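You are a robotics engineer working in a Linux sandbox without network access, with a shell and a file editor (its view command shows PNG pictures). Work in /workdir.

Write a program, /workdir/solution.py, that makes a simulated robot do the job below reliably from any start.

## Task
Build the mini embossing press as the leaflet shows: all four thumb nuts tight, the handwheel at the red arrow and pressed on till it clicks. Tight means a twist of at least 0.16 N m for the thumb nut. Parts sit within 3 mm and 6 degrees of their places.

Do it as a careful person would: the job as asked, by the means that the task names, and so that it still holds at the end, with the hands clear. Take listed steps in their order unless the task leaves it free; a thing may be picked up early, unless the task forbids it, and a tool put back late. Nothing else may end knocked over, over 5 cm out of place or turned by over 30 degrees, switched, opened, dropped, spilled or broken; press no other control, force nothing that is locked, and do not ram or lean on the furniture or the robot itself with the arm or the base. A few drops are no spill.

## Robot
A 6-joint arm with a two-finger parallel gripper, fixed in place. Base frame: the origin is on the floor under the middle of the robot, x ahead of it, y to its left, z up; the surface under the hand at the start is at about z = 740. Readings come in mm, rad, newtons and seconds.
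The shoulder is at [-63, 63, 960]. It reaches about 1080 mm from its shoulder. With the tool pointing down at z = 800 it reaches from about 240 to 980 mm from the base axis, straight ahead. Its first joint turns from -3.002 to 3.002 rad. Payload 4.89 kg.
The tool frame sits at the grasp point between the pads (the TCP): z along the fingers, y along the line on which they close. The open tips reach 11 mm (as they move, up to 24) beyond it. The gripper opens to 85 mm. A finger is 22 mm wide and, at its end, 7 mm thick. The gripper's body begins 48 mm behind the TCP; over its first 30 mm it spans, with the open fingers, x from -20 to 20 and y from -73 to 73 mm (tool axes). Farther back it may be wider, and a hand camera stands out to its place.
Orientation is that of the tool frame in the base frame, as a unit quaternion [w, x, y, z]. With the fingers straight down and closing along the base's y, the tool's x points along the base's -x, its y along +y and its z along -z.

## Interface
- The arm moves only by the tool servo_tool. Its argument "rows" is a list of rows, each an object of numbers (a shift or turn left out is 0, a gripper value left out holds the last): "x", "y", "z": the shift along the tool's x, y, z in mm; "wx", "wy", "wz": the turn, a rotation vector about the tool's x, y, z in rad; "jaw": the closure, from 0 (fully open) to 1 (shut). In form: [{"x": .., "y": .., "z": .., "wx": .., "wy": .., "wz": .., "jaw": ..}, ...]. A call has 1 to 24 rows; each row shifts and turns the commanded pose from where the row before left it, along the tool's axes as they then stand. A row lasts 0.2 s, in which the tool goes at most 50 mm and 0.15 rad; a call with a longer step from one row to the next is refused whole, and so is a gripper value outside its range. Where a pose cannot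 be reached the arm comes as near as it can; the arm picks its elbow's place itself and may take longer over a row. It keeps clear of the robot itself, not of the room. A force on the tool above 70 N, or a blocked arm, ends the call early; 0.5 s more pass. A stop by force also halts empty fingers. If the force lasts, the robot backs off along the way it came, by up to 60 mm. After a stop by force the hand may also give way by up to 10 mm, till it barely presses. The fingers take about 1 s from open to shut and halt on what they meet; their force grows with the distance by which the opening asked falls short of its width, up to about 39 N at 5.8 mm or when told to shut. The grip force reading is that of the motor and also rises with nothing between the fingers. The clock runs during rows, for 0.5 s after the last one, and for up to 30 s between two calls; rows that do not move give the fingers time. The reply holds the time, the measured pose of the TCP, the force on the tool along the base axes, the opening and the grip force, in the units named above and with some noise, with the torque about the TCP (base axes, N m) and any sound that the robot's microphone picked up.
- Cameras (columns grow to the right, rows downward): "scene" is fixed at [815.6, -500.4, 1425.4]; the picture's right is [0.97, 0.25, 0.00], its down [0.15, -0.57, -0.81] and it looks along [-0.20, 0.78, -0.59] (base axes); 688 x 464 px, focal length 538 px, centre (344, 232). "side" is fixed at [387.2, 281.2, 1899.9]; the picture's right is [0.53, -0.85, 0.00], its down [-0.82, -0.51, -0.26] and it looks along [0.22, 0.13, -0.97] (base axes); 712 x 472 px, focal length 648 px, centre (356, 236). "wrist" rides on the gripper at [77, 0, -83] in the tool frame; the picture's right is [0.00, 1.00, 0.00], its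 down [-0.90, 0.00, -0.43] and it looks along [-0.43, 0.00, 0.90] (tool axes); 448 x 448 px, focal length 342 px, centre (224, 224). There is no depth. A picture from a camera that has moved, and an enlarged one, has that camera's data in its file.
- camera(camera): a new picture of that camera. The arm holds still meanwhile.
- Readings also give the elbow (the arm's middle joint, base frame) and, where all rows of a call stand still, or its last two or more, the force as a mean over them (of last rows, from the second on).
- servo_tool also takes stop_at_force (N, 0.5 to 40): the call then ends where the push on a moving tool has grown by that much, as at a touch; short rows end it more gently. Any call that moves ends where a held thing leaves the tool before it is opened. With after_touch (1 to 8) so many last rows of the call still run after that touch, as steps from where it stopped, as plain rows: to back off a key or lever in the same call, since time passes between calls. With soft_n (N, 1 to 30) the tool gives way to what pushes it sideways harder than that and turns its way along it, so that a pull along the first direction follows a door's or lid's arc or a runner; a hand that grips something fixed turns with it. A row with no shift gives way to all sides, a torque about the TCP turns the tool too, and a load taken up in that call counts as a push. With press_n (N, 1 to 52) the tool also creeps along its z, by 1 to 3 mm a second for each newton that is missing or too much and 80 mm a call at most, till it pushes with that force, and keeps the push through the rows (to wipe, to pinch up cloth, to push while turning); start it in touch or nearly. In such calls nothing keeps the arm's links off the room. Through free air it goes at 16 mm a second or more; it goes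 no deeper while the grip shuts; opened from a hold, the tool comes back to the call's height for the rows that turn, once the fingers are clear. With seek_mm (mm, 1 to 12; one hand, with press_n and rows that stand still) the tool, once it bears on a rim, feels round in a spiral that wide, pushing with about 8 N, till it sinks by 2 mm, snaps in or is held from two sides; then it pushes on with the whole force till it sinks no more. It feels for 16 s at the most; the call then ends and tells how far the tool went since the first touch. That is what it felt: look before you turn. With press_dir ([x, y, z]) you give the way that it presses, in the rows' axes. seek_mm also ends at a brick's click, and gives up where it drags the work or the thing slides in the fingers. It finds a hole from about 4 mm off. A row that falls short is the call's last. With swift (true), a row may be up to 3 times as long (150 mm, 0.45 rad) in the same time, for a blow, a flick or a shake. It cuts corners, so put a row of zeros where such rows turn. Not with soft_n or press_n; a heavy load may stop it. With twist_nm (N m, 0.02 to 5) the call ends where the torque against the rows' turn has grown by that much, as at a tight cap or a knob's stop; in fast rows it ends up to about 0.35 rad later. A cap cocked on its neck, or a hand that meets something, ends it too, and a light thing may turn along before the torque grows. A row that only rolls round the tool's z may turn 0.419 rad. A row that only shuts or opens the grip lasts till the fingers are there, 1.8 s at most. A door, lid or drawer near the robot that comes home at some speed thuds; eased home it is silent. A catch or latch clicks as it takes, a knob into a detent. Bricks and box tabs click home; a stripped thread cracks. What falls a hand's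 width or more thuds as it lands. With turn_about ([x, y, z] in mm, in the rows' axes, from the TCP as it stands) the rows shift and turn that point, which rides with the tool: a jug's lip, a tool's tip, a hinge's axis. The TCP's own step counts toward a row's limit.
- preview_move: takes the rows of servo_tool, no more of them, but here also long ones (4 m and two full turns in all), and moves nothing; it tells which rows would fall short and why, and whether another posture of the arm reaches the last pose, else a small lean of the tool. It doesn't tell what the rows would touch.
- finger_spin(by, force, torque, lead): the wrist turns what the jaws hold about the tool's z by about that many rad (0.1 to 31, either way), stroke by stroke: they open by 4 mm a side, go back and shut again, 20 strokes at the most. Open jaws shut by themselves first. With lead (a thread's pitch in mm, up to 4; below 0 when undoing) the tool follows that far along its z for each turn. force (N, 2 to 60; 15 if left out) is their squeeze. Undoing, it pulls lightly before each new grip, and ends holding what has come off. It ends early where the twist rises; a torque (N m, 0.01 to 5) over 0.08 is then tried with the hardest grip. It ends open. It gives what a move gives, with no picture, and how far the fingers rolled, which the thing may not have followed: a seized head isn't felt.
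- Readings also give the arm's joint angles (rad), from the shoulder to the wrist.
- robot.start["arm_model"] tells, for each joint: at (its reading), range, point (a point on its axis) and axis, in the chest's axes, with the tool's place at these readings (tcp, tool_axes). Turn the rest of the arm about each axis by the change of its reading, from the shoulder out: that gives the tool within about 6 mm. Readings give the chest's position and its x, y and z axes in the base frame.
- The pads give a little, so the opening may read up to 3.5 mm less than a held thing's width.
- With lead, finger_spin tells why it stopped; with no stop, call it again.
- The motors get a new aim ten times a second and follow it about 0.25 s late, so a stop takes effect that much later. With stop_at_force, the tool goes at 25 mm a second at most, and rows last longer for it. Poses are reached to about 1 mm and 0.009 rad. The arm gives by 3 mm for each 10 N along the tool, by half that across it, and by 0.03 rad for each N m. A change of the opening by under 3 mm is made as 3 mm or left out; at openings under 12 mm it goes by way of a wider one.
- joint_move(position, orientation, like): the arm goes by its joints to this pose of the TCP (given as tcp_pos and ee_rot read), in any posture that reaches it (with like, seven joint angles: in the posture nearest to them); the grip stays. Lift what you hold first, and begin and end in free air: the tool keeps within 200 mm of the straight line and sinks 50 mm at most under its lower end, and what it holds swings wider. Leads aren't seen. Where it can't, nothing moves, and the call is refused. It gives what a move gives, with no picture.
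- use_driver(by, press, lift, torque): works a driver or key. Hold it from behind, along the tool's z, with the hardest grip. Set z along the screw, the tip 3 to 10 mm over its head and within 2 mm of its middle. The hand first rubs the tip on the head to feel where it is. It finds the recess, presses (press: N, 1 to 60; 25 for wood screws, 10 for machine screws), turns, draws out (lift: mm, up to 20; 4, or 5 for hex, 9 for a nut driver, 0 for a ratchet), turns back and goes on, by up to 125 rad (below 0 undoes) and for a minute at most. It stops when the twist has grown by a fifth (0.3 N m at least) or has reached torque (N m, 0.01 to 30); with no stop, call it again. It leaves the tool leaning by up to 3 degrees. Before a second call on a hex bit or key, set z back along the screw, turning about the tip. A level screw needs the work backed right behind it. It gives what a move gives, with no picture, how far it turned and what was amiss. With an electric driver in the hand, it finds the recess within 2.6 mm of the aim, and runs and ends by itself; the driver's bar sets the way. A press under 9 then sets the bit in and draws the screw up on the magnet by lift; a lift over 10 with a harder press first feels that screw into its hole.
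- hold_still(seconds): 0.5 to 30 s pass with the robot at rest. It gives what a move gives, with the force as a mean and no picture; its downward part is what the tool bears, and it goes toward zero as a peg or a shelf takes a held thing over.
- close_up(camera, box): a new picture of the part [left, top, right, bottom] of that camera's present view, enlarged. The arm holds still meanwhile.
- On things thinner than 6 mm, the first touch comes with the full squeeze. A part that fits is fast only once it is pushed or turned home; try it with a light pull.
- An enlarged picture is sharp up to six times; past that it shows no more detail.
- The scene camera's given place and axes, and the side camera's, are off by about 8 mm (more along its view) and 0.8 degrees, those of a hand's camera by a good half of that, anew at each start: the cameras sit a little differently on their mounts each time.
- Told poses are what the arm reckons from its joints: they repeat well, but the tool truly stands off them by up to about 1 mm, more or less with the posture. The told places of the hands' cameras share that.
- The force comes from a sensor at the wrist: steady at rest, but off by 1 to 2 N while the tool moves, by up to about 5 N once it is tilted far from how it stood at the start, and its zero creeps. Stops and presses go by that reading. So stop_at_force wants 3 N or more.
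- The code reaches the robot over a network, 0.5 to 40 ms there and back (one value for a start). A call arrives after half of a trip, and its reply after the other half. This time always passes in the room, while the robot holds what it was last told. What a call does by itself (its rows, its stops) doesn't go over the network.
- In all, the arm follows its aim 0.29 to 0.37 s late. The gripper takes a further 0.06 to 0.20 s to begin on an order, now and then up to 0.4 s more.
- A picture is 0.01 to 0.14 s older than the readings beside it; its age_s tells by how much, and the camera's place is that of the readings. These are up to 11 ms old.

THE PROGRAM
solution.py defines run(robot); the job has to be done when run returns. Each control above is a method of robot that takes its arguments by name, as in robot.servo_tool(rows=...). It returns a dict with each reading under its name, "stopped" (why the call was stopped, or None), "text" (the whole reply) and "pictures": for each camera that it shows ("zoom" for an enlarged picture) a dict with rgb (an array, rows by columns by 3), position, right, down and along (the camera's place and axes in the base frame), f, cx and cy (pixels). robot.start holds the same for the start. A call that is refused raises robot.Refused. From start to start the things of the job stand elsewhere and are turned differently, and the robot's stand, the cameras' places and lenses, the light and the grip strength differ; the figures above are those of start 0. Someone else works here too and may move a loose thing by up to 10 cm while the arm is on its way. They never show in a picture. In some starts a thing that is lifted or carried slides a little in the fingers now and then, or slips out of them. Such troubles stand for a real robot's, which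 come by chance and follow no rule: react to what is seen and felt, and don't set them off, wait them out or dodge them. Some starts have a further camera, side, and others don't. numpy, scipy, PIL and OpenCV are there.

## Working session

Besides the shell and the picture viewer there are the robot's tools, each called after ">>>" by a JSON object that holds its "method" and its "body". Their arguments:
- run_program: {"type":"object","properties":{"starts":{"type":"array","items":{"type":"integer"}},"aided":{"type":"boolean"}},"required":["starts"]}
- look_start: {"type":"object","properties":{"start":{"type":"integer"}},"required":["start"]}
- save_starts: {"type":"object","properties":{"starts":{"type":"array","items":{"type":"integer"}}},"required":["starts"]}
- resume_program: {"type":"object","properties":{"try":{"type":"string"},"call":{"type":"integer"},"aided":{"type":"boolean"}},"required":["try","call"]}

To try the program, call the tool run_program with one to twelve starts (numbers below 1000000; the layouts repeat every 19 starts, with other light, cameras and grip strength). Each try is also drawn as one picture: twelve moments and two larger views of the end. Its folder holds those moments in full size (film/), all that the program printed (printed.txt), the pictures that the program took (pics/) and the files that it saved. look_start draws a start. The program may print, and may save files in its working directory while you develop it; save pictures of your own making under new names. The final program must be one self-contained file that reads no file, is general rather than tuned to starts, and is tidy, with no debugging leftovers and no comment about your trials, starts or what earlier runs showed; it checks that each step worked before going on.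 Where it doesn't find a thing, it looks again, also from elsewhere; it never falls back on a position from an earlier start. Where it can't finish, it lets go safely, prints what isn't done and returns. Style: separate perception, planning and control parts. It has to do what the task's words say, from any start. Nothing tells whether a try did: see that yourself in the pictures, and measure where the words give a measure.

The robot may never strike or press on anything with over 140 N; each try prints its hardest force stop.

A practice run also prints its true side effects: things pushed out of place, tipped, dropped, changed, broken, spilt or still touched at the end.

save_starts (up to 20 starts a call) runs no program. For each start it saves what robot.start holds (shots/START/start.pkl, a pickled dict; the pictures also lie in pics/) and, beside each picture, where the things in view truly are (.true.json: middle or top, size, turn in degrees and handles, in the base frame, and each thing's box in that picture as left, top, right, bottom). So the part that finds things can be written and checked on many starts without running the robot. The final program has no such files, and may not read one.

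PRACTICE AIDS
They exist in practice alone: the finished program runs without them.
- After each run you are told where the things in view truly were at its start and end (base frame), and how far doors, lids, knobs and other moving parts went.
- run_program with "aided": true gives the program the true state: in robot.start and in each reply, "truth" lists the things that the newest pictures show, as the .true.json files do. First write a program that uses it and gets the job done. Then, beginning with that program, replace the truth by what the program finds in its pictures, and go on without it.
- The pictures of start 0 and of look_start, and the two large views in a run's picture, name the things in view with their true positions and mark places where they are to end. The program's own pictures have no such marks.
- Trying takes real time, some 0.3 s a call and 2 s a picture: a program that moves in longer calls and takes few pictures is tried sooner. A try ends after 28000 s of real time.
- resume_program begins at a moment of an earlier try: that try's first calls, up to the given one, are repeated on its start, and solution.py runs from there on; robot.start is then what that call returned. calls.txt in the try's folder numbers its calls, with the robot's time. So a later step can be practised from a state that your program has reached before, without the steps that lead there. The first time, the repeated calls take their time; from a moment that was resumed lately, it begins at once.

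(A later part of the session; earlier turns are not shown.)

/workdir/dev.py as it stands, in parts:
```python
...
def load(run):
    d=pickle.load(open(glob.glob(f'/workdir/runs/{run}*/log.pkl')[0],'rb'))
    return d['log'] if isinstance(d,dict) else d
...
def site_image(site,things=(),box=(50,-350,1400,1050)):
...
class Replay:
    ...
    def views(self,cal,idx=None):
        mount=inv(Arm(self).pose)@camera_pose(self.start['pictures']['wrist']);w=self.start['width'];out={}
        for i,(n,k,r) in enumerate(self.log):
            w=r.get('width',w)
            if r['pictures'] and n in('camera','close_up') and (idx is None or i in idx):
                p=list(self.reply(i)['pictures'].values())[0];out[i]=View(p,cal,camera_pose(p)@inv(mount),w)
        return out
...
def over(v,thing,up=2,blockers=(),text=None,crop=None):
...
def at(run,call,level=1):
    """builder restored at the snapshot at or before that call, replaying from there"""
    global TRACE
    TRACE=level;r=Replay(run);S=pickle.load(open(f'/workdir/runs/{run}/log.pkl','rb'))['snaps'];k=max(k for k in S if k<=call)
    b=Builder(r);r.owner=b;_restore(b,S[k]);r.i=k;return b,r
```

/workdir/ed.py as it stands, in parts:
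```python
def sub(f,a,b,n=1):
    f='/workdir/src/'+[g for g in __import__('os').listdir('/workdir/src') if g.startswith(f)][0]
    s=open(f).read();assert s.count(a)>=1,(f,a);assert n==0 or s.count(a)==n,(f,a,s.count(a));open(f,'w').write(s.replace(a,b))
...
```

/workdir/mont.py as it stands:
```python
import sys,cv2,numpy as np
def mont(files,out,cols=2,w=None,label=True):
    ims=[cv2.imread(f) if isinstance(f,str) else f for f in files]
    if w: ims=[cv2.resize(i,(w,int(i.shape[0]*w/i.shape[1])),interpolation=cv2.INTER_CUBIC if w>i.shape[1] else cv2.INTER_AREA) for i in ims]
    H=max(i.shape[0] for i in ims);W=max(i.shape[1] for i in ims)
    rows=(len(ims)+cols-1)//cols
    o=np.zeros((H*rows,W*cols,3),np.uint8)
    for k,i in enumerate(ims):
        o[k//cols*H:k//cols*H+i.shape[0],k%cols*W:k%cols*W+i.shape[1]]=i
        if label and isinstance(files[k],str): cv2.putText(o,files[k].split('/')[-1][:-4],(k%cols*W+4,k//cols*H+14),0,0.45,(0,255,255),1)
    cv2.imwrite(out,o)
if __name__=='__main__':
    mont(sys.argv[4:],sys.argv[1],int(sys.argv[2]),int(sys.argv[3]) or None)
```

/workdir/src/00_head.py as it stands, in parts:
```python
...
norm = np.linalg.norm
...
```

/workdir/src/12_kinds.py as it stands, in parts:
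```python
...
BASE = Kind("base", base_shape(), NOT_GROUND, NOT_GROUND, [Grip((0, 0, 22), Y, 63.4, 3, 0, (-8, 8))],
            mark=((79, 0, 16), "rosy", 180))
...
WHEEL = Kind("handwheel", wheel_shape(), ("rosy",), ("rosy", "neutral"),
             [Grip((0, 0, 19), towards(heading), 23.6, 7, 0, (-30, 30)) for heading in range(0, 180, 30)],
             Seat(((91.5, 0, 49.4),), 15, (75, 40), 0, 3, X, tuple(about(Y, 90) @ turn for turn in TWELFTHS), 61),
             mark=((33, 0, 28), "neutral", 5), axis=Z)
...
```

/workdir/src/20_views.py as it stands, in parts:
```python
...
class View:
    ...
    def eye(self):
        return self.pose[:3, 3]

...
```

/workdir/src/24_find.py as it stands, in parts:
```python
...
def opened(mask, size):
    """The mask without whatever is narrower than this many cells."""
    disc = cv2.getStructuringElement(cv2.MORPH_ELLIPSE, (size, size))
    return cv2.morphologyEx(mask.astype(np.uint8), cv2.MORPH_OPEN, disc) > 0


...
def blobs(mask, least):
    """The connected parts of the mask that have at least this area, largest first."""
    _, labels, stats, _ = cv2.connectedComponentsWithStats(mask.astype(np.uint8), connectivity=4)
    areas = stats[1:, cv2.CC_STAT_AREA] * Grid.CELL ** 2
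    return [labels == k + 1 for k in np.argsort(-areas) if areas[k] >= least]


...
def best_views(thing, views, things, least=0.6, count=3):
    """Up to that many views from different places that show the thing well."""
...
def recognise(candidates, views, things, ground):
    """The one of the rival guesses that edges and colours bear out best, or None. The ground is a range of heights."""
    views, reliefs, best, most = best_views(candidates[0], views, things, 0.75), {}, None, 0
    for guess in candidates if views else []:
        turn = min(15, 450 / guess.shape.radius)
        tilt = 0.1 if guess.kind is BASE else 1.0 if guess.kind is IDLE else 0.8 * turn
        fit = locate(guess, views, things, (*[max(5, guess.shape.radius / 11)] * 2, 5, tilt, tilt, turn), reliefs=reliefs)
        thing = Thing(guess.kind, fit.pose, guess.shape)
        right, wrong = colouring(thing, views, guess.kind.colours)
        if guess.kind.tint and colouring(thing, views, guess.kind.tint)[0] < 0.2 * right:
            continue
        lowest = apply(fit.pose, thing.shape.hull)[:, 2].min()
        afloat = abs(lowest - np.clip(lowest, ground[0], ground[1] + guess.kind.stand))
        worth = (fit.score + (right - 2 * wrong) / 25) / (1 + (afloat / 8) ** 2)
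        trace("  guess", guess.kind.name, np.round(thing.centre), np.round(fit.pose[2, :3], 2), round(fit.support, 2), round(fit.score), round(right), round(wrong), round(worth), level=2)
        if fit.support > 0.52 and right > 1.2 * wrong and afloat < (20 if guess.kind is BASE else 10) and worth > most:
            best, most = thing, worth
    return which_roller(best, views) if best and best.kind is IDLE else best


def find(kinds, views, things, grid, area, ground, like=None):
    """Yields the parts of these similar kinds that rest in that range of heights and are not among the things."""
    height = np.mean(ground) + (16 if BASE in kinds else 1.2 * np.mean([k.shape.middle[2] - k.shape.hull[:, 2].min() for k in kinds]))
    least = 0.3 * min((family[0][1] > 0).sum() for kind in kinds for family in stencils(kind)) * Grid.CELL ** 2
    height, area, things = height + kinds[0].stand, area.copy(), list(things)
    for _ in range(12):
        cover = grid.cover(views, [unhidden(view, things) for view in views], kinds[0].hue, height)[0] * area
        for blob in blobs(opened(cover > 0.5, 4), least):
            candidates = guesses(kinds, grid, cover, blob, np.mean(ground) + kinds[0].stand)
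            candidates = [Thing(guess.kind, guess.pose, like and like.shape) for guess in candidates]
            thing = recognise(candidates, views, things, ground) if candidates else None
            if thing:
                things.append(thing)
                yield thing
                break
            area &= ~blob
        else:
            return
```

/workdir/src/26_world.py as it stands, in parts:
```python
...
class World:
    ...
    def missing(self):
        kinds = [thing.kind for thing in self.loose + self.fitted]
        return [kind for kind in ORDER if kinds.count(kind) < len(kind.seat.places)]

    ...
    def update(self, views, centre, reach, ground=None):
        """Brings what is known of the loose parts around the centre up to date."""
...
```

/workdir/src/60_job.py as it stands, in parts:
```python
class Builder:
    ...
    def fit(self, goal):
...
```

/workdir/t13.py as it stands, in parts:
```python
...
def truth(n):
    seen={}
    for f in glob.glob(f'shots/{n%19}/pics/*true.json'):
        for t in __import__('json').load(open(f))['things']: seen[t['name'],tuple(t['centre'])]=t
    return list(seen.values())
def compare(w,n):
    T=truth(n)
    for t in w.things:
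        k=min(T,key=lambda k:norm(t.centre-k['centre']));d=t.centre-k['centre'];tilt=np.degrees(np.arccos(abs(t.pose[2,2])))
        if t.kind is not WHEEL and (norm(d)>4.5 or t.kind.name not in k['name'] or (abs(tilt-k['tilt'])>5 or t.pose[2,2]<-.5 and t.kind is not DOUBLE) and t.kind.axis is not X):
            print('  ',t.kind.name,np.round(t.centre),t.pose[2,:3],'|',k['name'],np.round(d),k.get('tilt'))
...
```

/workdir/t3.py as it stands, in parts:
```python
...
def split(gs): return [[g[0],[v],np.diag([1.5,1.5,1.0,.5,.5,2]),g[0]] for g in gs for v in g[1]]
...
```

```bash
cd /workdir && cat src/50_arm*; sed -n 1,230p src/60_job.py
```

```text
# ======================================================================================
# Control
# ======================================================================================

class Arm:
    """Moves the tool and the fingers, and keeps track of the commanded pose."""

    def __init__(self, robot):
        self.robot, self.reading = robot, robot.start
        self.aim, self.doubt = self.pose, 1.0
        self.clicked = False

    @property
    def pose(self):
        w, x, y, z = self.reading["ee_rot"]
        return frame(Rotation.from_quat([x, y, z, w]).as_matrix(), self.reading["tcp_pos"])

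    @property
    def width(self):
        return self.reading["width"]

    @property
    def force(self):
        return np.array(self.reading.get("mean force", self.reading["wrist_force"]))

    def order(self, control, **arguments):
        """Calls one of the robot's controls; tells whether that ran to its end."""
        try:
            self.reading = reply = control(**arguments)
        except self.robot.Refused as refusal:
            self.aim = self.pose
            raise Setback(f"a move was refused ({refusal})") from refusal
        self.clicked |= any(line.startswith("heard") and ("snap" in line or "click" in line) for line in reply["text"].splitlines())
        trace(*[line for line in reply["text"].splitlines() if line.startswith("heard")], level=1 if "heard" in reply["text"] else 9)
        if reply["stopped"] or "out of reach" in reply["text"]:
            trace("   stop:", reply["stopped"] or "reach", np.round(self.pose[:3, 3], 1), np.round(self.force, 1), self.width)
            self.aim, self.doubt = self.pose, 0.6
            if "left the tool" in str(reply["stopped"]):
                raise Setback("the part slipped out of the fingers")
            return False
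        return True

    def follow(self, poses, settle=2, **options):
        """Runs through the poses, one row each, and settles there; tells whether it got to the last."""
        poses = list(poses) + [poses[-1]] * settle
        for first in range(0, len(poses), 24):
            rows = []
            for pose in poses[first:first + 24]:
                step = inv(self.aim) @ pose
                rows.append(dict(zip(("x", "y", "z", "wx", "wy", "wz"),
                                     map(float, np.r_[step[:3, 3], np.radians(turn_of(step))]))))
                self.aim, self.doubt = pose, self.doubt + 0.005 * norm(step[:3, 3])
            if not self.order(self.robot.servo_tool, rows=rows, **options):
                return False
        return True

    def trust_reading(self):
        """In free air: blends the measured pose into the tracked command."""
        gain = self.doubt ** 2 / (self.doubt ** 2 + 0.3 ** 2)
        self.aim = frame(self.aim[:3, :3] if self.doubt < 0.8 else self.pose[:3, :3],
                         self.aim[:3, 3] + gain * (self.pose[:3, 3] - self.aim[:3, 3]))
        self.doubt = max(0.15, self.doubt * np.sqrt(1 - gain))

    def line(self, goal, stride=25.0, **options):
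        """Goes straight to the goal in rows of about that stride."""
        step = step_between(self.aim, goal)
        count = int(max(1, norm(step[:3]) / stride, np.ceil(norm(step[3:]) / 8)))
        return self.follow([nudged(self.aim, step * (k + 1) / count) for k in range(count)], **options)

    def press(self, way, force, seek=None):
        """Pushes along the way with that force; with a seek width it also feels round for the hole."""
        options = {"seek_mm": seek} if seek else {}
        self.order(self.robot.servo_tool, rows=[{}] * (2 if seek else 10), press_n=float(force),
                   press_dir=(way @ self.aim[:3, :3]).tolist(), **options)
        self.aim, self.doubt = self.pose, 0.6

    def grip(self, width):
        """Sets the opening; a width of zero grips with the full force."""
        self.order(self.robot.servo_tool, rows=[{"jaw": float(np.clip(1 - width / FULL_OPENING, 0, 1))}])

    def spin(self, **options):
        self.order(self.robot.finger_spin, **options)
        self.aim, self.doubt = self.pose, 0.6


class Eyes:
    """Takes pictures with the hand's camera."""

    def __init__(self, robot, arm):
        self.robot, self.arm = robot, arm
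        self.first = robot.start["pictures"]["wrist"]
        self.mount = inv(arm.pose) @ camera_pose(self.first)
        self.calibration = Calibration()

    def view(self, picture, load=None):
        return View(picture, self.calibration, camera_pose(picture) @ inv(self.mount), self.arm.width, load)

    def look(self, past=None):
        """A new view, if need be past a part in the fingers."""
        return self.view(self.robot.camera(camera="wrist")["pictures"]["wrist"], past)

    def look_closely(self, centre, radius):
        """An enlarged view of the ball around the centre."""
        local = apply(inv(self.arm.pose @ self.mount @ self.calibration.error), centre)
        size, focal = len(self.first["rgb"]), self.first["f"]
        half = np.clip(focal * radius / local[2], size / 12, size / 2)
        middle = np.clip(local[:2] / local[2] * focal + size / 2, half, size - half)
        box = [int(edge) for edge in (*(middle - half), *(middle + half))]
        return self.view(self.robot.close_up(camera="wrist", box=box)["pictures"]["zoom"])

    def overview(self):
        """The views of the fixed cameras at the start."""
        pictures = [picture for name, picture in self.robot.start["pictures"].items() if name != "wrist"]
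        return [View(picture, Calibration(cast=colour_cast([picture]))) for picture in pictures]
class Builder:
    """The skills of the job: going places, looking, picking, fitting and letting go."""

    def __init__(self, robot):
        self.arm, self.world = Arm(robot), World()
        self.eyes = Eyes(robot, self.arm)
        self.planner = Planner(Kinematics(robot.start), self.world, self.eyes.mount)
        self.load, self.grasp, self.searches = None, None, 0

    def go(self, goal, stride=45.0):
        legs = self.planner.route(self.arm.aim, goal, self.arm.width, self.load)
        if legs is None:
            raise Setback("there is no free route")
        for leg in legs:
            if not self.arm.follow(self.planner.leg(*leg, stride), 2 * (leg is legs[-1])):
                raise Setback("the arm was stopped on its way")
        self.arm.trust_reading()

    def open_hand(self):
        if self.load is None and self.arm.width < FULL_OPENING - 3:
            self.arm.grip(FULL_OPENING)

    def views_from(self, tools, look=None):
        """The views from those of the poses that the arm gets to."""
        views = []
        self.open_hand()
        for tool in tools:
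            try:
                self.go(tool)
            except Setback as setback:
                trace("  viewpoint skipped:", setback)
                if self.load and not self.holds():
                    raise
            else:
                views.append(look() if look else self.eyes.look(self.load))
        return views

    def views_of(self, centre, distance, count, apart=26):
        opening = self.arm.width if self.load else FULL_OPENING
        for farther in (0, 110, -50):
            tools = self.planner.viewpoints(centre, distance + farther, self.arm.aim, count, opening, self.load, apart)
            if tools:
                return self.views_from(tools)
        return []

    # Getting to know the table

    def survey(self, shift=0.0):
        views = self.views_from(self.planner.survey(shift))
        if len(views) < 3:
            raise Setback("too few views of the table")
        return views

    def calibrate(self):
        """Measures the hand camera's mounting, the base's pose and the table's height."""
        press, sightings = self.world.press, []
        for tool in self.planner.calibration():
            for view in self.views_from([tool], lambda: self.eyes.look_closely(apply(press.pose, 50 * Z), 135)):
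                spread = 1.0 if len(sightings) < 5 else 0.4
                fit = locate(press, [view], [], spread * np.array([8, 8, 8, 1, 1, 2]))
                fit = refine(press.shape, fit.pose, [view], np.diag([9.0, 9, 9, 3, 3, 3]), reaches=(1.0, 0.7, 0.7))
                trace("  sighting", np.round(step_between(press.pose, fit.pose), 1), round(fit.support, 2), level=2)
                if fit.support > 0.6:
                    sightings.append((view, inv(view.pose) @ fit.pose, fit.covariance))
                    press.pose = calibrate(sightings, self.eyes.calibration)
        if len(sightings) < 6:
            raise Setback("the base was not seen well enough")
        press.pose = turned_to_mark(press, [view for view, _, _ in sightings])
        trace("calibrated", len(sightings), np.round(step_between(frame(), self.eyes.calibration.error), 2), np.round(press.pose[:3, 3], 1), round(heading_of(press.pose[:, 0]), 1))

    def explore(self, shift):
        """Maps the table, calibrates the camera on the base, and finds the parts."""
        world = self.world
        world.site = Site(self.eyes.overview(), [], TABLE_HEIGHT)
        views = self.survey(shift)
        self.eyes.calibration.cast = colour_cast([{"rgb": view.rgb} for view in views])
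        world.site = Site(views, [], TABLE_HEIGHT)
        if not world.find_press(views, *world.site.extent):
            raise Setback("the base is not in sight")
        self.calibrate()
        world.site = Site(views, world.things, world.press.pose[2, 3])
        world.update(views, *world.site.extent)
        if world.missing():
            views += self.survey(shift + 8)
            world.update(views, *world.site.extent)
        world.site = Site(views, world.things, world.site.level)
        trace("found", len(world.loose), "missing", [kind.name for kind in world.missing()])

    def inspect(self, centre, reach=130, distance=235, count=2, ground=None, forget=None):
        """Looks at a place from several sides and updates what is known there."""
        views = self.views_of(centre, distance, count)
        self.world.loose = [thing for thing in self.world.loose if thing is not forget or not views]
        self.world.update(views, centre, reach, ground)

    def search_press(self):
        """Looks for parts that lie on the press."""
        press, level = self.world.press, self.world.site.level
        views = self.views_of(press.centre, 300, 3, apart=35)
        for height in range(0, 121, 20):
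            if self.world.missing():
                self.world.update(views, press.centre, 170, (level + height - 10, level + height + 10))

    def seek(self, place):
        """Looks for missing parts: around the place, on the press, then all over the table."""
        world = self.world
        self.searches += 1
        if world.missing() and place is not None:
            self.inspect(place, 260, 380, 3)
        if world.missing():
            self.search_press()
        if world.missing():
            world.update(self.survey(5.0 * (self.searches % 3 - 1)), *world.site.extent)
        trace("sought; missing", [kind.name for kind in world.missing()])

    # Picking

    def recheck(self, thing):
        """Makes sure from close by that the thing is still where it was."""
        view = self.eyes.look()
        fit = locate(thing, [view], self.world.things, doubt_of(thing, 1.5, 5))
        moved = step_between(thing.pose, fit.pose)
        trace("  recheck", np.round(moved, 1), round(fit.support, 2))
        if fit.support < 0.4 or norm(moved[:3]) > 4:
            self.world.loose = self.planner.others(thing, self.world.press)
            raise Setback(f"the {thing.kind.name} is not where it was", thing.centre)
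        thing.pose = fit.pose if thing.kind.axis is None or thing.kind.axis is Z else spun_towards(fit.pose, X, thing.pose)

    def pick(self, pick):
        arm, thing, way = self.arm, pick.thing, way_out(pick.tool)
        arm.grip(pick.opening)
        self.go(shifted(pick.tool, 55 * way))
        try:
            self.recheck(thing)
            if not arm.line(pick.tool, 4.5, stop_at_force=5):
                raise Setback(f"the fingers met something on the way to the {thing.kind.name}")
            self.recheck(thing)
            arm.grip(0)
            trace("  width", arm.width, "of", pick.grasp.width)
            if not -4 < arm.width - pick.grasp.width < 1.5:
                arm.grip(pick.opening)
                raise Setback(f"the {thing.kind.name} is not between the pads")
        except Setback:
            arm.line(shifted(arm.aim, 55 * way))
            raise
        self.grasp, self.load = pick.grasp, Thing(thing.kind, pick.grasp.hold, thing.shape)
        self.world.loose = self.planner.others(thing, self.world.press)
        if thing.kind is not BASE:
            arm.line(shifted(arm.aim, 8 * way), 2.5, settle=0)
            arm.line(shifted(arm.aim, 42 * way), 12)
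            self.measure_load(self.eyes.look())

    def holds(self):
        return self.load is not None and self.arm.width > self.grasp.width - 5

    def measure_load(self, view):
        """Finds how the part lies in the fingers now; tells whether the picture showed that."""
        load, kind = self.load, self.load.kind
        if not self.holds():
            raise Setback(f"the {kind.name} is no longer in the fingers")
        held = Thing(kind, view.tool @ load.pose, load.shape)
        for doubt in ((1.5, 0.5, 1.5, 1, 3, 1), (5, 1, 5, 2, 10, 2), (8, 2, 8, 6, 25, 6)):
            fit = locate(held, [view], self.world.things, doubt, view.tool[:3, :3])
            hold = inv(view.tool) @ fit.pose
            hold = hold if kind.axis is None else spun_towards(hold, kind.axis, load.pose)
            trace("  hold", np.round(step_between(load.pose, hold), 2), round(fit.support, 2))
            if fit.support > 0.62:
                load.pose = hold
                return True
        return False

    # Putting down

    def let_go(self, way, gap):
        self.load = None
        self.arm.grip(min(self.grasp.width + 2 * gap, FULL_OPENING))
        self.arm.line(shifted(self.arm.aim, 16 * way), 4, settle=0)
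        self.arm.line(shifted(self.arm.aim, 40 * way), 14)

    def put_down(self, pose):
        """Sets the held part on the table at that pose."""
        arm, load = self.arm, self.load
        self.go(shifted(pose, 30 * Z) @ inv(load.pose), 30)
        self.measure_load(self.eyes.look())
        tool = pose @ inv(load.pose)
        arm.line(shifted(tool, 10 * Z), 5)
        arm.line(shifted(tool, -10 * Z), 1.3, stop_at_force=3.5)
        self.world.loose.append(Thing(load.kind, arm.pose @ load.pose))
        self.let_go(way_out(tool), 5)

    def set_aside(self):
        """Puts the held part on open ground, as nearly upright as its place in the fingers allows."""
        planner, things = self.planner, self.world.things
        self.measure_load(self.eyes.look())
        held, grasp = Thing(self.load.kind, self.arm.pose @ self.load.pose), Grasp(self.load.pose, self.grasp.width)
        spots = planner.spots(held.shape, held.centre, things)[:25]
        for _, up in planner.ups_of(held)[1]:
            pose = planner.putting_down(held, grasp, up, spots, things, 0)
            if pose is not None:
                return self.put_down(pose)
        raise Setback(f"there is no place to put the {held.kind.name} down")

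    def move_press(self, plan):
        """Lifts the base just clear of all around it and sets it down in its new place."""
        arm, world, press = self.arm, self.world, self.world.press
        self.pick(plan.pick)
        start, end = arm.aim, plan.goal @ inv(self.load.pose)
        for lift in (7, 18, 50, 85, 120):
            legs = [shifted(start, lift * Z), shifted(end, lift * Z)]
            if self.planner.clearance(self.planner.leg(*legs, 10), arm.width, world.loose, self.load, 0) > 5:
                break
        try:
            arm.line(legs[0], 3)
            poses = [legs[0]] + self.planner.leg(*legs, 10)
            arm.follow([nudged(a, step_between(a, b) * t) for a, b in zip(poses, poses[1:]) for t in (0.5, 1)])
            arm.line(shifted(end, 5 * Z), 5)
            arm.line(shifted(end, -8 * Z), 1.3, stop_at_force=15)
        finally:
            moved = step_between(press.pose, arm.pose @ self.load.pose)
            press.pose = nudged(press.pose, moved * [1, 1, 0, 0, 0, 1])
            self.let_go(way_out(end), 6)

    # Fitting

    def align(self, goal, doubts):
        """From one picture of both the held part and the press: the tool pose that has the part at its goal."""
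        view, press, load = self.eyes.look(), self.world.press, self.load
        self.measure_load(view)
        for shift in doubts:
            things = self.world.loose + [Thing(load.kind, view.tool @ load.pose)]
            fit = locate(press, [view], things, doubt_of(press, shift, 2 * shift))
```

```bash
cd /workdir && sed -n 230,470p src/60_job.py; cat build.py; cat tail_dev.py; cat dev.py; cat sm.sh pr.sh
```

```text
            fit = locate(press, [view], things, doubt_of(press, shift, 2 * shift))
            trace("  base", np.round(step_between(press.pose, fit.pose), 2), round(fit.support, 2))
            if fit.support > 0.55:
                break
        if fit.support < 0.42:
            raise Setback("the press is not where it was")
        press.pose = frame(about(Z, heading_of(fit.pose[:, 0])), fit.pose[:3, 3])
        if self.planner.room_to_fit(load.kind, Grasp(load.pose, self.grasp.width), goal, [], press, 0.3) <= 0:
            raise Setback(f"the {load.kind.name} has shifted too far in the fingers")
        return press.pose @ goal @ inv(load.pose)

    def slide(self, tool, way, seat):
        """Goes along the way, slowly where the part may catch, till a push or the seat stops it."""
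        distances = [(self.arm.aim[:3, 3] - tool[:3, 3]) @ way]
        while distances[-1] > seat.let_go - seat.beyond + 0.6:
            distances.append(distances[-1] - (3.0 if seat.let_go + 7 < distances[-1] < seat.meets - 17 else 1.25))
        if distances[1:]:
            self.arm.follow([shifted(tool, distance * way) for distance in distances[1:]], stop_at_force=6)

    def approach(self, goal, way):
        """Brings the held part in line with its goal, short of touching; returns the tool's pose at the goal."""
        arm, (first, last) = self.arm, self.load.kind.seat.looks
        self.go(shifted(self.world.press.pose @ goal @ inv(self.load.pose), first * way), 32)
        tool = self.align(goal, (0.6, 3, 8))
        arm.line(shifted(tool, first * way), 7, settle=0)
        for _ in range(3):
            if not arm.line(shifted(tool, last * way), 4.5, stop_at_force=8):
                arm.line(shifted(arm.aim, 25 * way), 5)
                raise Setback("something is in the way on the press")
            arm.trust_reading()
            before, tool = tool, self.align(goal, (0.3, 3))
            if norm(step_between(before, tool)) < 1.5:
                break
        return tool

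    def insert(self, tool, way, unloaded):
        """Slides the held part home, feeling for the way in wherever it catches."""
        arm, seat = self.arm, self.load.kind.seat
        for seek in (2, 2, 3, 4, None):
            self.slide(tool, way, seat)
            distance = (arm.pose[:3, 3] - tool[:3, 3]) @ way
            trace("  slide short", round(distance - seat.let_go, 1), "force", np.round(arm.force, 1), "off", np.round(step_between(tool, arm.pose), 1))
            if distance < seat.let_go + 2.5:
                return
            if seek:
                arm.press(-way, np.clip(unloaded + 6, 2, 12), seek)
                tool = shifted(arm.aim, (tool[:3, 3] - arm.aim[:3, 3]) @ way * way)
        arm.line(shifted(arm.aim, (seat.looks[0] - distance) * way), 3)
        raise Setback(f"the {self.load.kind.name} does not go on")

    def click_home(self, way, unloaded):
        """Presses the wheel on till it clicks, with less force than would push the press away."""
        for force in (8, 12, 15):
            if not self.arm.clicked:
                self.arm.press(-way, unloaded + force)
                trace("  press", force, np.round(self.arm.pose[:3, 3], 1), np.round(self.arm.force, 1), self.arm.clicked)
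        return self.arm.clicked

    def tighten(self, seated):
        """Runs the nut down, from the top of its post to the seated place, till it is tight."""
        arm, opening = self.arm, self.grasp.width + 10
        arm.grip(opening)
        self.load, rolled = None, 0.0
        for _ in range(5):
            tips = max(NUT.seat.let_go - 1.8 - rolled * THREAD_PITCH / (2 * np.pi), -2)
            centred = frame(pointing_down(heading_of(-arm.aim[:, 0])), seated + (tips + tip_reach(self.grasp.width)) * Z)
            arm.trust_reading()
            arm.follow([nudged(centred, np.array([0, 0, 1.5, 0, 0, 0]))] * 2 + [centred])
            arm.spin(by=15, force=15, torque=NUT_TORQUE, lead=THREAD_PITCH)
            rolled += arm.reading["fingers rolled"]
            trace("  spin", round(rolled, 1), round(arm.pose[2, 3] - centred[2, 3], 1), np.round(arm.reading["wrist_torque"], 2))
            if "twist" in str(arm.reading["stopped"]):
                return True
        return False

    def sits(self, kind, goal, views):
        """Whether the views show a part sitting at its goal; if so it is noted as fitted."""
        world, way = self.world, kind.seat.way
        if not views:
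            return False
        built = Thing(BASE, world.press.pose, world.press.shape.carrying(kind.shape, goal))
        built.pose = locate(built, views, world.loose, doubt_of(built, 1.5, 2)).pose
        part = Thing(kind, built.pose @ goal)
        fit = locate(part, views, world.loose + [Thing(BASE, built.pose, world.press.shape)], (1.5,) * 5 + (8 if kind is NUT else 1.5,))
        pose = inv(built.pose) @ fit.pose
        miss = step_between(goal, pose if kind.axis is None else spun_towards(pose, kind.axis, goal))
        trace("  sits", np.round(miss, 1), round(fit.support, 2), "base", np.round(step_between(world.press.pose, built.pose)[[0, 1, 2, 5]], 1))
        if fit.support < 0.45 or norm(miss[:3]) > 2.8 or abs(miss[:3] @ way) > 1.8 or norm(miss[3:]) > 4:
            return False
        world.press.pose = built.pose
        world.fit_on(kind, nudged(pose, -0.7 * miss))
        return True

    def fit(self, goal):
        arm, world, kind = self.arm, self.world, self.load.kind
        way = world.press.pose[:3, :3] @ kind.seat.way
        tool = self.approach(goal, way)
        unloaded, arm.clicked, fast = arm.force @ way, False, True
        self.insert(tool, way, unloaded)
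        if kind is NUT:
            fast = self.tighten((world.press.pose @ goal)[:3, 3])
        elif kind is WHEEL:
            fast = self.click_home(way, unloaded)
        self.let_go(way, 7 if kind is NUT else 3.5)
        if not fast:
            raise Setback(f"the {kind.name} is not fast")
        if not (self.sits(kind, goal, [self.eyes.look()]) or self.sits(kind, goal, self.views_of(apply(world.press.pose, goal[:3, 3]), 240, 3))):
            raise Setback(f"the {kind.name} does not sit as it should")

    def withdraw(self):
        """Raises the hand well clear of everything."""
        top = self.planner.raised(self.arm.aim, self.world.site.level + 260)
        if top is not None:
            self.go(top, 30)


# ======================================================================================
# The job
# ======================================================================================

def get_ready(builder):
    for shift in (0.0, 8.0, -5.0):
        try:
            return builder.explore(shift)
        except Setback as setback:
            print(f"Looking again: {setback}.")
    raise Setback("the table could not be made out")


def shift_press(builder):
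    """Turns and shifts the base to where the hand can do all the work on it; tells whether it now stands so."""
    builder.inspect(builder.world.press.centre, 220, 330)
    plan = builder.planner.press_move()
    if plan is None:
        raise Setback("there is no better place for the base")
    trace("moving the base by", np.round(step_between(builder.world.press.pose, plan.goal)))
    builder.move_press(plan)
    builder.inspect(builder.world.press.centre, 220, 330)
    return builder.planner.suits(builder.world.press.pose)


def look_again(builder, thing):
    """The thing as it is seen from close by."""
    world, centre = builder.world, thing.centre
    lowest = apply(thing.pose, thing.shape.hull)[:, 2].min()
    builder.inspect(centre, forget=thing, ground=(world.ground[0], max(world.ground[1], lowest)))
    near = [other for other in world.loose if other.kind is thing.kind and norm(other.centre - centre) < 40]
    if not near:
        raise Setback(f"the {thing.kind.name} is not where it was", centre)
    return min(near, key=lambda other: norm(other.centre - centre))


def advance(builder, kind, setbacks):
    """Makes one move towards fitting the parts of this kind; tells whether they are all on now."""
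    world, planner = builder.world, builder.planner
    candidates = sorted((thing for thing in world.loose if thing.kind is kind), key=lambda thing: norm(thing.centre - world.press.centre))
    if not candidates:
        raise Setback(f"no {kind.name} is in sight")
    thing = look_again(builder, candidates[setbacks // 3 % len(candidates)])
    plan = planner.plan(thing)
    if plan and plan.pick.thing is not thing:
        plan = planner.indirect(planner.picks(look_again(builder, plan.pick.thing)), thing.centre)
    if plan is None:
        raise Setback(f"there is no way to take the {kind.name}")
    trace(plan.pick.thing.kind.name, np.round(thing.centre), np.round(thing.pose[2, :3], 2), "tilt", round(tilt_of(plan.pick.tool)), "w", plan.pick.grasp.width, round(plan.pick.opening), "cost", round(plan.cost, 1), "fit" if plan.fitted else "put", np.round(plan.goal[:3, 3]))
    builder.pick(plan.pick)
    if plan.fitted:
        builder.fit(plan.goal)
    else:
        builder.put_down(plan.goal)
    return not planner.free_places(kind)


def recover(builder, setback):
    """Frees the hand and finds whatever has gone astray."""
    world = builder.world
    if builder.holds():
        builder.inspect(world.press.centre, 240, 380, 3)
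        builder.set_aside()
    else:
        dropped, builder.load = builder.load, None
        builder.seek(np.r_[builder.arm.pose[:2, 3], world.site.level] if dropped else setback.place)


def persist(builder, step, tries):
    """Repeats a step, recovering from its setbacks, till it reports success, keeps failing or has used its tries."""
    setbacks, pending = [], None
    for _ in range(tries):
        try:
            if pending:
                recover(builder, pending)
            pending = None
            if step(len(setbacks)):
                return True
            setbacks.clear()
        except Setback as setback:
            print(f"Setback: {setback}.")
            setbacks.append(str(setback))
            pending = setback
            if setbacks.count(str(setback)) > 5:
                break
    return False


def build(builder):
    world, planner = builder.world, builder.planner
    get_ready(builder)
    for kind in ORDER:
        if not (planner.suits if world.fitted else planner.suits_well)(world.press.pose) and planner.press_picks():
            persist(builder, lambda _: shift_press(builder), 4)
        if not persist(builder, lambda setbacks: advance(builder, kind, setbacks), 24):
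            raise Setback(f"the {kind.name} could not be fitted")
        trace("==", kind.name, "done at", builder.arm.reading["clock"])


def leave(builder):
    """Ends with empty fingers and the hand clear of everything."""
    for action in (builder.set_aside, builder.withdraw) if builder.holds() else (builder.withdraw,):
        try:
            action()
        except Setback as setback:
            print(f"On leaving: {setback}.")


def run(robot):
    builder = Builder(robot)
    try:
        build(builder)
        print("The press is built.")
    except Setback as setback:
        fitted = [thing.kind for thing in builder.world.fitted]
        print(f"Stopped: {setback}. Not done:",
              ", ".join(f"{len(kind.seat.places) - fitted.count(kind)} x {kind.name}" for kind in ORDER if builder.planner.free_places(kind)))
    if builder.world.site:
        leave(builder)
import glob,sys,re
parts=[open(f).read().strip('\n') for f in sorted(glob.glob('/workdir/src/[0-9]*.py'))]
text='\n\n\n'.join(parts)+'\n'
if 'final' in sys.argv:
    text=re.sub(r'\n\n\ndef trace\(.*?print\(\*words\)','',text,flags=re.S)
    text='\n'.join(l for l in text.split('\n') if not l.lstrip().startswith('trace('))
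else:
    text+=open('/workdir/tail_dev.py').read()+''.join(a+'\n' for a in sys.argv[1:])
compile(text,'solution.py','exec')
open('/workdir/solution.py','w').write(text);print(len(text.split('\n')),'lines')


# ---- development only ----
TRACE = 1
RESUME = None
_run, _advance, _get_ready = run, advance, get_ready
_KINDS = {k.name: k for k in ORDER + (BASE,)}
_SNAPS = {}
class _Recorder:
    def __init__(self, robot):
        self.robot, self.start, self.log = robot, robot.start, []
        self.Refused = robot.Refused
    def __getattr__(self, name):
        def call(**kw):
            reply = getattr(self.robot, name)(**kw)
            keep = dict(reply)
            keep["pictures"] = {k: dict(p, rgb=cv2.imencode(".png", np.ascontiguousarray(p["rgb"]))[1]) for k, p in reply.get("pictures", {}).items()}
            self.log.append((name, kw, keep))
            return reply
        return call
def trace(*words, level=1):
    if TRACE >= level:
        print(f"[{len(_REC.log)}]" if "_REC" in globals() else "", *words, flush=True)
def _snap(b):
    w = b.world
    site = {k: v for k, v in w.site.__dict__.items() if k != "grid"}
    return dict(site=site, press=w.press.pose, loose=[(t.kind.name, t.pose) for t in w.loose], fitted=[(t.kind.name, t.pose) for t in w.fitted],
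                cal=(b.eyes.calibration.error, b.eyes.calibration.cast), aim=b.arm.aim, reading={k: v for k, v in b.arm.reading.items() if k != "pictures"})
def _restore(b, s):
    w = b.world
    w.site = Site.__new__(Site); w.site.__dict__.update(s["site"]); w.site.grid = Grid((-500, -900), (1500, 1300))
    w.press, w.loose, w.fitted = Thing(BASE, s["press"]), [Thing(_KINDS[n], p) for n, p in s["loose"]], []
    for n, p in s["fitted"]: w.fit_on(_KINDS[n], p)
    b.eyes.calibration.error, b.eyes.calibration.cast = s["cal"]
    b.arm.aim, b.arm.reading = s["aim"], s["reading"]
def advance(builder, *a):
    if "_REC" in globals():
        _SNAPS[len(_REC.log)] = _snap(builder)
        trace("SNAP")
    return _advance(builder, *a)
def get_ready(builder):
    if RESUME:
        return _restore(builder, _OLD["snaps"][RESUME[1]])
    _get_ready(builder)
    if "_REC" in globals():
        _SNAPS[len(_REC.log)] = _snap(builder)
def run(robot):
    import pickle, time, traceback
    global _REC, _OLD
    np.set_printoptions(suppress=True, linewidth=170)
    _REC = _Recorder(robot); t0 = time.time(); c0 = time.process_time()
    if RESUME:
        _OLD = pickle.load(open(f"/workdir/runs/{RESUME[0]}/log.pkl", "rb"))
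        _REC.start, _REC.log = _OLD["start"], _OLD["log"][:RESUME[1]]
    import io, contextlib
    with open("trace.txt", "w") as out, contextlib.redirect_stdout(out):
        try:
            _run(_REC)
        except Exception:
            print(traceback.format_exc()[-1200:])
        finally:
            pickle.dump(dict(start=dict(_REC.start), log=_REC.log, snaps=_SNAPS), open("log.pkl", "wb"))
    print("".join(l for l in open("trace.txt") if not l.startswith("["))[-900:], end="")
    print("real s", round(time.time() - t0), "cpu", round(time.process_time() - c0), "calls", len(_REC.log), "pictures", sum(n in ("camera", "close_up") for n, _, _ in _REC.log))
import glob,pickle,time,sys,os
os.environ.setdefault('OMP_NUM_THREADS','1');os.environ.setdefault('OPENBLAS_NUM_THREADS','1')
for _f in sorted(glob.glob('/workdir/src/[0-9]*.py')): exec(compile(open(_f).read(),_f,'exec'))
from mont import mont
np.set_printoptions(precision=2,suppress=True,linewidth=170)
def load(run):
    d=pickle.load(open(glob.glob(f'/workdir/runs/{run}*/log.pkl')[0],'rb'))
    return d['log'] if isinstance(d,dict) else d
def draw(view,lines,up=2,res=None,text=None):
    im=cv2.resize(np.clip(view.rgb,0,255).astype(np.uint8)[...,::-1],None,fx=up,fy=up,interpolation=cv2.INTER_CUBIC)
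    for k,l in enumerate(lines):
        for i,p in enumerate(l.pixels):
            col=(0,255,0) if l.rim[i] else (255,200,0)
            if res is not None and not (abs(res[k][0][i])<1 and res[k][1][i]>0.3): col=(0,0,255)
            cv2.circle(im,tuple(int(v) for v in np.round(((p+.5)*up-.5)*16)),12,col,-1,cv2.LINE_AA,4)
    if text: cv2.putText(im,text,(4,14),0,0.5,(0,255,255),1)
    return im
def site_image(site,things=(),box=(50,-350,1400,1050)):
    h=site.heights-site.level
    im=np.dstack([np.clip(60+h*.7,0,255),np.where(h>4,110,170)*site.even+40,np.where(site.area,160,40)]).astype(np.uint8)
    im[site.indoors<5]=(0,0,0)
    for t in things:
        for c in t.shape.corners:
            cv2.polylines(im,[cv2.convexHull(np.round(site.grid.cells(apply(t.pose,c))).astype(np.int32))],True,(255,255,255),1)
    a,b=site.grid.cells(box[:2]).astype(int),site.grid.cells(box[2:]).astype(int)
    return np.ascontiguousarray(im[a[1]:b[1],a[0]:b[0]][::-1])
class End(BaseException): pass
class Replay:
    """Feeds back the replies of a recorded try."""
    Refused=RuntimeError
    def __init__(self,run,upto=None):
        d=pickle.load(open(glob.glob(f'/workdir/runs/{run}/log.pkl')[0],'rb'));self.start,self.log=d['start'],d['log'];self.i=0;self.upto=upto or len(self.log)
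    def reply(self,i):
        r=dict(self.log[i][2]);r['pictures']={k:dict(p,rgb=cv2.imdecode(p['rgb'],1)) for k,p in r['pictures'].items()};return r
    def __getattr__(self,name):
        def call(**kw):
            while self.i<self.upto and self.log[self.i][0]!=name and name in('camera','close_up'): 
                if self.log[self.i][0] in('camera','close_up'): raise End('diverged at %d'%self.i)
                self.owner.arm.reading=self.log[self.i][2];self.i+=1
            if self.i>=self.upto: raise End('end')
            if self.log[self.i][0]!=name:
                return next(r for n,_,r in self.log[:self.i][::-1] if 'tcp_pos' in r)
            self.i+=1;return self.reply(self.i-1)
        return call
    def views(self,cal,idx=None):
        mount=inv(Arm(self).pose)@camera_pose(self.start['pictures']['wrist']);w=self.start['width'];out={}
        for i,(n,k,r) in enumerate(self.log):
            w=r.get('width',w)
            if r['pictures'] and n in('camera','close_up') and (idx is None or i in idx):
                p=list(self.reply(i)['pictures'].values())[0];out[i]=View(p,cal,camera_pose(p)@inv(mount),w)
        return out
def replay(run,upto=None,level=1):
    global TRACE
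    TRACE=level;r=Replay(run,upto);b=Builder(r);r.owner=b
    try: build(b)
    except (End,Setback) as e: print('replay over:',e,r.i)
    return b,r
def bgr(v): return np.clip(v.rgb,0,255).astype(np.uint8)[...,::-1].copy()
def over(v,thing,up=2,blockers=(),text=None,crop=None):
    l=outline(thing.shape,thing.pose,v,blockers);sc=np.median(norm(l.gains,axis=1)) if len(l.points) else 1
    res=find_edges(l,max(1.5,.7*sc),v.likeness(*thing.kind.colours)) if len(l.points) else None
    if res is not None: res=(res[0]/(1.5*np.hypot(.45,.2*sc)),res[1])
    im=draw(v,[l],up,[res] if res is not None else None)
    if crop:
        c=(v.project(thing.centre)*up).astype(int);h=int(crop*v.scale(thing.centre)*up);c=np.clip(c,0,im.shape[0]);im=np.pad(im,((h,h),(h,h),(0,0)))[c[1]:c[1]+2*h,c[0]:c[0]+2*h].copy()
    if text: cv2.putText(im,text,(4,20),0,0.7,(0,255,255),2)
    return im
_t=open('/workdir/tail_dev.py').read()
_KINDS={k.name:k for k in ORDER+(BASE,)}
exec(_t[_t.index('def _snap('):_t.index('def advance(')])
def at(run,call,level=1):
    """builder restored at the snapshot at or before that call, replaying from there"""
    global TRACE
    TRACE=level;r=Replay(run);S=pickle.load(open(f'/workdir/runs/{run}/log.pkl','rb'))['snaps'];k=max(k for k in S if k<=call)
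    b=Builder(r);r.owner=b;_restore(b,S[k]);r.i=k;return b,r
#!/bin/bash
# sm.sh run : the unusual lines of a trace
for d in /workdir/runs/$1*; do echo "== $(basename $d)"; awk '
{n=""; if (match($0,/^\[[0-9]+\]/)) n=substr($0,2,RLENGTH-2)}
/ tilt .* (fit|put) /{last=$0; if ($0 ~ / put /) print; next}
/SNAP|== |width|F[0-9]|changed by as much|it sank and bears|twist at the wrist|calibrated|found 16/{next}
/recheck|hold \[|base \[/ && !/sits/{s=$NF+0; if (s<0.6) print; next}
/sits/{for(i=1;i<=NF;i++) if ($i=="base") s=$(i-1)+0; if (s<0.6) print; next}
/slide short/{if (prev ~ /slide short/ && $4+0>2.5) print; prev=$0; next}
/spin/{next}
/left the tool/{print last; sub(/stopped in /,""); sub(/: the held thing.*measured one/," SLIP"); print; next}
{print}
{prev=""}' $d/trace.txt | sed 's/  */ /g' | cut -c1-130 | uniq | head -${2:-40}; done
#!/bin/bash
# pr.sh run from to
awk -v a=$2 -v b=$3 '{if (match($0,/^\[[0-9]+\]/)) n=substr($0,2,RLENGTH-2)+0; if (n>=a && n<=b) print}' /workdir/runs/$1/trace.txt | sed 's/stopped in row \([0-9]*\): the force.*got/F\1/; s/  */ /g' | cut -c1-${4:-140}
```

```bash
cd /workdir && cat > t26.py <<'E'
import json,glob,numpy as np
mx=[]
for d in sorted(glob.glob('shots/*')):
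    fs=glob.glob(d+'/pics/*scene*.true.json')
    if not fs: continue
    T=json.load(open(fs[0]))
    T=T if isinstance(T,list) else T.get('things',T)
    if not mx: print(T[0]); print(sorted({t['name'] for t in T}))
    r=[(round(float(np.hypot(*(t.get('middle') or t.get('top'))[:2]))),t['name']) for t in T]
    mx.append(sorted(r)[-3:])
for m in mx[:20]: print(m)
E
python t26.py | cut -c1-400; ls runs | tail -12; df -h /workdir | tail -1
```

```text
{'name': 'press base', 'centre': [682.0, 397.0, 801.0], 'size': [170.0, 150.0, 121.0], 'yaw': 69.0, 'tilt': 0, 'foot_top_z': [740.0, 861.0], 'box': [338, 174, 441, 275]}
['bearing cap', 'double bearing', 'feed table', 'foot bearing', 'handle plate', 'long drive roller', 'press base', 'short idle roller', 'thumb nut']
022_start7
022_start8
022_start9
023_start3
024_start22
024_start23
025_start19
025_start24
025_start28
025_start29
025_start32
025_start37
/dev/vda        252G  4.0G   78G   5% /Traceback (most recent call last):
  File "/workdir/t26.py", line 9, in <module>
    r=[(round(float(np.hypot(*(t.get('middle') or t.get('top'))[:2]))),t['name']) for t in T]
                              ~~~~~~~~~~~~~~~~~~~~~~~~~~~~~~~~~^^^^
TypeError: 'NoneType' object is not subscriptable
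```

```bash
cd /workdir && sed -i "s/(t.get('middle') or t.get('top'))/t['centre']/" t26.py && python t26.py | tail -20 | cut -c1-200
```

```text
['bearing cap', 'double bearing', 'feed table', 'foot bearing', 'handle plate', 'long drive roller', 'press base', 'short idle roller', 'thumb nut']
[(870, 'bearing cap'), (882, 'feed table'), (1095, 'feed table')]
[(930, 'double bearing'), (942, 'feed table'), (1051, 'feed table')]
[(827, 'double bearing'), (843, 'feed table'), (994, 'feed table')]
[(954, 'bearing cap'), (954, 'feed table'), (1040, 'feed table')]
[(840, 'double bearing'), (862, 'bearing cap'), (953, 'feed table')]
[(953, 'double bearing'), (953, 'feed table'), (1121, 'feed table')]
[(797, 'feed table'), (826, 'double bearing'), (1028, 'feed table')]
[(861, 'feed table'), (885, 'bearing cap'), (1011, 'feed table')]
[(830, 'feed table'), (854, 'double bearing'), (963, 'feed table')]
[(847, 'feed table'), (856, 'bearing cap'), (1008, 'feed table')]
[(883, 'bearing cap'), (887, 'feed table'), (1118, 'feed table')]
[(864, 'thumb nut'), (913, 'feed table'), (1032, 'feed table')]
[(782, 'feed table'), (787, 'double bearing'), (1048, 'feed table')]
[(784, 'thumb nut'), (821, 'double bearing'), (1015, 'feed table')]
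[(831, 'thumb nut'), (842, 'double bearing'), (970, 'feed table')]
[(856, 'bearing cap'), (886, 'feed table'), (1069, 'feed table')]
[(897, 'thumb nut'), (908, 'feed table'), (1031, 'feed table')]
[(883, 'bearing cap'), (907, 'feed table'), (1067, 'feed table')]
[(976, 'foot bearing'), (1027, 'double bearing'), (1081, 'feed table')]
```

```bash
cd /workdir && cat t13.py; echo ----; cat t25.py; echo ----; cat t23.py; echo ---; cat ed.py; ls runs | head -80 | tr '\n' ' '; ls runs/025_start28
```

```text
from dev import *
import dev,re
dev.STOP_AFTER='explore'
def truth(n):
    seen={}
    for f in glob.glob(f'shots/{n%19}/pics/*true.json'):
        for t in __import__('json').load(open(f))['things']: seen[t['name'],tuple(t['centre'])]=t
    return list(seen.values())
def compare(w,n):
    T=truth(n)
    for t in w.things:
        k=min(T,key=lambda k:norm(t.centre-k['centre']));d=t.centre-k['centre'];tilt=np.degrees(np.arccos(abs(t.pose[2,2])))
        if t.kind is not WHEEL and (norm(d)>4.5 or t.kind.name not in k['name'] or (abs(tilt-k['tilt'])>5 or t.pose[2,2]<-.5 and t.kind is not DOUBLE) and t.kind.axis is not X):
            print('  ',t.kind.name,np.round(t.centre),t.pose[2,:3],'|',k['name'],np.round(d),k.get('tilt'))
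if __name__=='__main__':
  ims=[]
  for run in sys.argv[2:]:
    t0=time.time();b,r=replay(run,None,int(sys.argv[1]));print(run,round(time.time()-t0));compare(b.world,int(run.split('start')[1]));ims.append(site_image(b.world.site,b.world.things))
  mont(ims,'v/a.png',4,480)
----
from t23 import *
from t13 import truth
ims=[]
for run in ('025_start28','025_start37'):
    S=pickle.load(open(f'runs/{run}/log.pkl','rb'))['snaps'];k0=min(S)
    b,r=at(run,k0);n=int(run.split('start')[1]);T=truth(n);vs=list(r.views(b.eyes.calibration,range(k0)).values())
    vs=[v for v in vs if v.focal<400 and v.eye[2]>1150]
    for t in b.world.loose:
        k=min(T,key=lambda k:norm(t.centre-k['centre']))
        if t.kind is not WHEEL and (norm(t.centre-k['centre'])>8 or t.kind.name not in k['name']):
            bv=best_views(t,vs,b.world.things,.5);f=locate(t,bv,b.world.things,doubt_of(t,1,3))
            print(run,t.kind.name,t.centre,t.pose[2,:3],round(f.support,2),len(bv),k['name'],k['centre'])
            ims+=[over(v,t,4,crop=90) for v in bv[:2]]
r=Replay('025_start37');b=Builder(r);r.owner=b;dev.TRACE=2
try: b.explore(0.0)
except (Setback,End) as e: print(e,r.i)
ims.append(site_image(b.world.site))
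ims+=[bgr(v) for v in r.views(Calibration(),range(r.i)).values()][2:5]
mont(ims,'v/a.png',4,400)
----
from dev import *
import dev
def spy(run,call,upto):
    """replays from the snapshot; returns the calls of locate"""
    b,r=at(run,call,0);seen=[];orig=dev.locate
    def loc(thing,views,things,doubt,*a,**k):
        f=orig(thing,views,things,doubt,*a,**k);seen.append((r.i,Thing(thing.kind,f.pose,thing.shape),views,[Thing(t.kind,t.pose,t.shape) for t in things if t is not thing],f,thing.pose));return f
    dev.locate=loc;r.upto=upto
    kind=next(k for k in ORDER if b.planner.free_places(k))
    try: advance(b,kind,0)
    except (End,Setback) as e: print('over',e,r.i)
    dev.locate=orig
    return b,r,seen
def show(s,up=2,crop=None,k=0):
    i,t,vs,things,f,_=s
    return over(vs[k],t,up,bodies_before(t,vs,things),f'{i} {t.kind.name[:6]} {f.support:.2f}',crop)
if __name__=='__main__':
    b,r,seen=spy('024_start23',513,541)
    S=[s for s in seen if s[1].kind is WHEEL]
    print([(s[0],round(s[4].support,2)) for s in S])
    mont([show(S[k],2,60) for k in (1,2,3,6,9,-1)],'v/a.png',3,560)
---
def sub(f,a,b,n=1):
    f='/workdir/src/'+[g for g in __import__('os').listdir('/workdir/src') if g.startswith(f)][0]
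    s=open(f).read();assert s.count(a)>=1,(f,a);assert n==0 or s.count(a)==n,(f,a,s.count(a));open(f,'w').write(s.replace(a,b))
def between(f,a,b,new):
    f='/workdir/src/'+[g for g in __import__('os').listdir('/workdir/src') if g.startswith(f)][0]
    s=open(f).read();assert s.count(a)==1,(a,s.count(a));i=s.index(a);j=s.index(b,i+1) if b else len(s);open(f,'w').write(s[:i]+new+s[j:])
002_start0 003_start0 004_start0 005_start0 006_start0 007_start0 008_start0 009_start0 010_start0 011_start0 012_start0 013_start0 014_start0 015_start0 016_start0 017_start0 017_start13 018_start2 018_start9 019_start2 019_start4 020_start2 020_start4 021_start2 022_start0 022_start1 022_start10 022_start3 022_start5 022_start6 022_start7 022_start8 022_start9 023_start3 024_start22 024_start23 025_start19 025_start24 025_start28 025_start29 025_start32 025_start37 calls.txt
film
film.png
log.pkl
pics
printed.txt
solution.py
trace.txt
```

```bash
cd /workdir && python - <<'E'
from ed import *
sub('24','''kinds[0].hue, height)[0] * area
        for blob in blobs(opened(cover > 0.5, 4), least):''','''kinds[0].hue, height)[0]
        for blob in blobs(opened(cover * area > 0.5, 4), least):''')
sub('24','''        if fit.support > 0.52 and right > 1.2 * wrong and afloat < (20 if guess.kind is BASE else 10) and worth > most:''',
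'''        least, leeway = (0.42, 20) if guess.kind is BASE else (0.52, 10)
        if fit.support > least and right > 1.2 * wrong and afloat < leeway and worth > most:''')
sub('60','''        if world.missing() and place is not None:
''','''        if place is not None:
''')
E
cat > t27.py <<'E'
from dev import *
from t13 import truth,compare
import dev
for run in sys.argv[1:]:
    S=pickle.load(open(f'runs/{run}/log.pkl','rb'))['snaps'];k0=min(S)
    b,r=at(run,k0,0);n=int(run.split('start')[1]);vs=list(r.views(b.eyes.calibration,range(k0)).values())
    vs=[v for v in vs if v.focal<400 and v.eye[2]>1150];w=b.world;w.loose=[];t0=time.time()
    w.update(vs,*w.site.extent);print(run,len(vs),len(w.loose),[k.name for k in w.missing()],round(time.time()-t0));compare(w,n)
E
(python t27.py 025_start19 025_start24 025_start28 025_start29 > /tmp/a 2>&1 & python t27.py 025_start32 025_start37 024_start22 024_start23 023_start3 >/tmp/b 2>&1; wait); cat /tmp/a /tmp/b | cut -c1-150
```

```text
025_start19 10 16 [] 10
025_start24 12 16 [] 11
025_start28 10 18 [] 9
   feed table [1035.  323.  775.] [-0.17 -0.07  0.98] | feed table [ 2.  3. -2.] 11
   double bearing [980. 754. 762.] [0.99 0.09 0.07] | press base [218. 189. -39.] 0
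   double bearing [556. 867. 752.] [-0.01 -0.01  1.  ] | double bearing [-0.  3. -5.] 0
   foot bearing [1201.   93.  758.] [ 0.76 -0.12 -0.64] | feed table [ 168. -227.  -19.] 11
025_start29 12 17 [] 9
   bearing cap [1212.   38.  754.] [0.82 0.05 0.57] | feed table [ 268. -272.  -17.] 0
   thumb nut [388. 646. 755.] [0.06 0.08 0.99] | thumb nut [ 2. -1.  0.] 0
   thumb nut [200. 506. 749.] [-0.11  0.11  0.99] | thumb nut [ 1. -2. -2.] 39
025_start32 10 16 [] 11
025_start37 22 16 [] 13
   foot bearing [518. 594. 763.] [0.23 0.   0.97] | foot bearing [ 1.  4. -2.] 0
024_start22 13 16 [] 10
   double bearing [241. 370. 747.] [ 0.99 -0.    0.16] | double bearing [-1. -0. -2.] 90
024_start23 12 17 [] 10
   foot bearing [1216.  174.  756.] [ 0.8  -0.02  0.6 ] | feed table [ 251. -142.  -15.] 0
Traceback (most recent call last):
  File "/workdir/t27.py", line 5, in <module>
    S=pickle.load(open(f'runs/{run}/log.pkl','rb'))['snaps'];k0=min(S)
                  ~~~~^^^^^^^^^^^^^^^^^^^^^^^^^^^^
FileNotFoundError: [Errno 2] No such file or directory: 'runs/023_start3/log.pkl'
```

```bash
cd /workdir && cat > t28.py <<'E'
from dev import *
from t13 import truth
ims=[]
for run in sys.argv[1:]:
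    S=pickle.load(open(f'runs/{run}/log.pkl','rb'))['snaps'];k0=min(S)
    b,r=at(run,k0,0);n=int(run.split('start')[1]);T=truth(n);vs=list(r.views(b.eyes.calibration,range(k0)).values())
    vs=[v for v in vs if v.focal<400 and v.eye[2]>1150];w=b.world;w.loose=[];w.update(vs,*w.site.extent)
    for t in w.loose:
        k=min(T,key=lambda k:norm(t.centre-k['centre']))
        if t.kind is not WHEEL and (norm(t.centre-k['centre'])>30):
            bv=best_views(t,vs,w.things,.5)
            ims+=[over(v,t,2,text=t.kind.name) for v in bv[:1]]
    ims.append(site_image(w.site,w.things))
mont(ims,'v/a.png',3,480)
E
python t28.py 025_start28 025_start29
```

```text
(no output)
```

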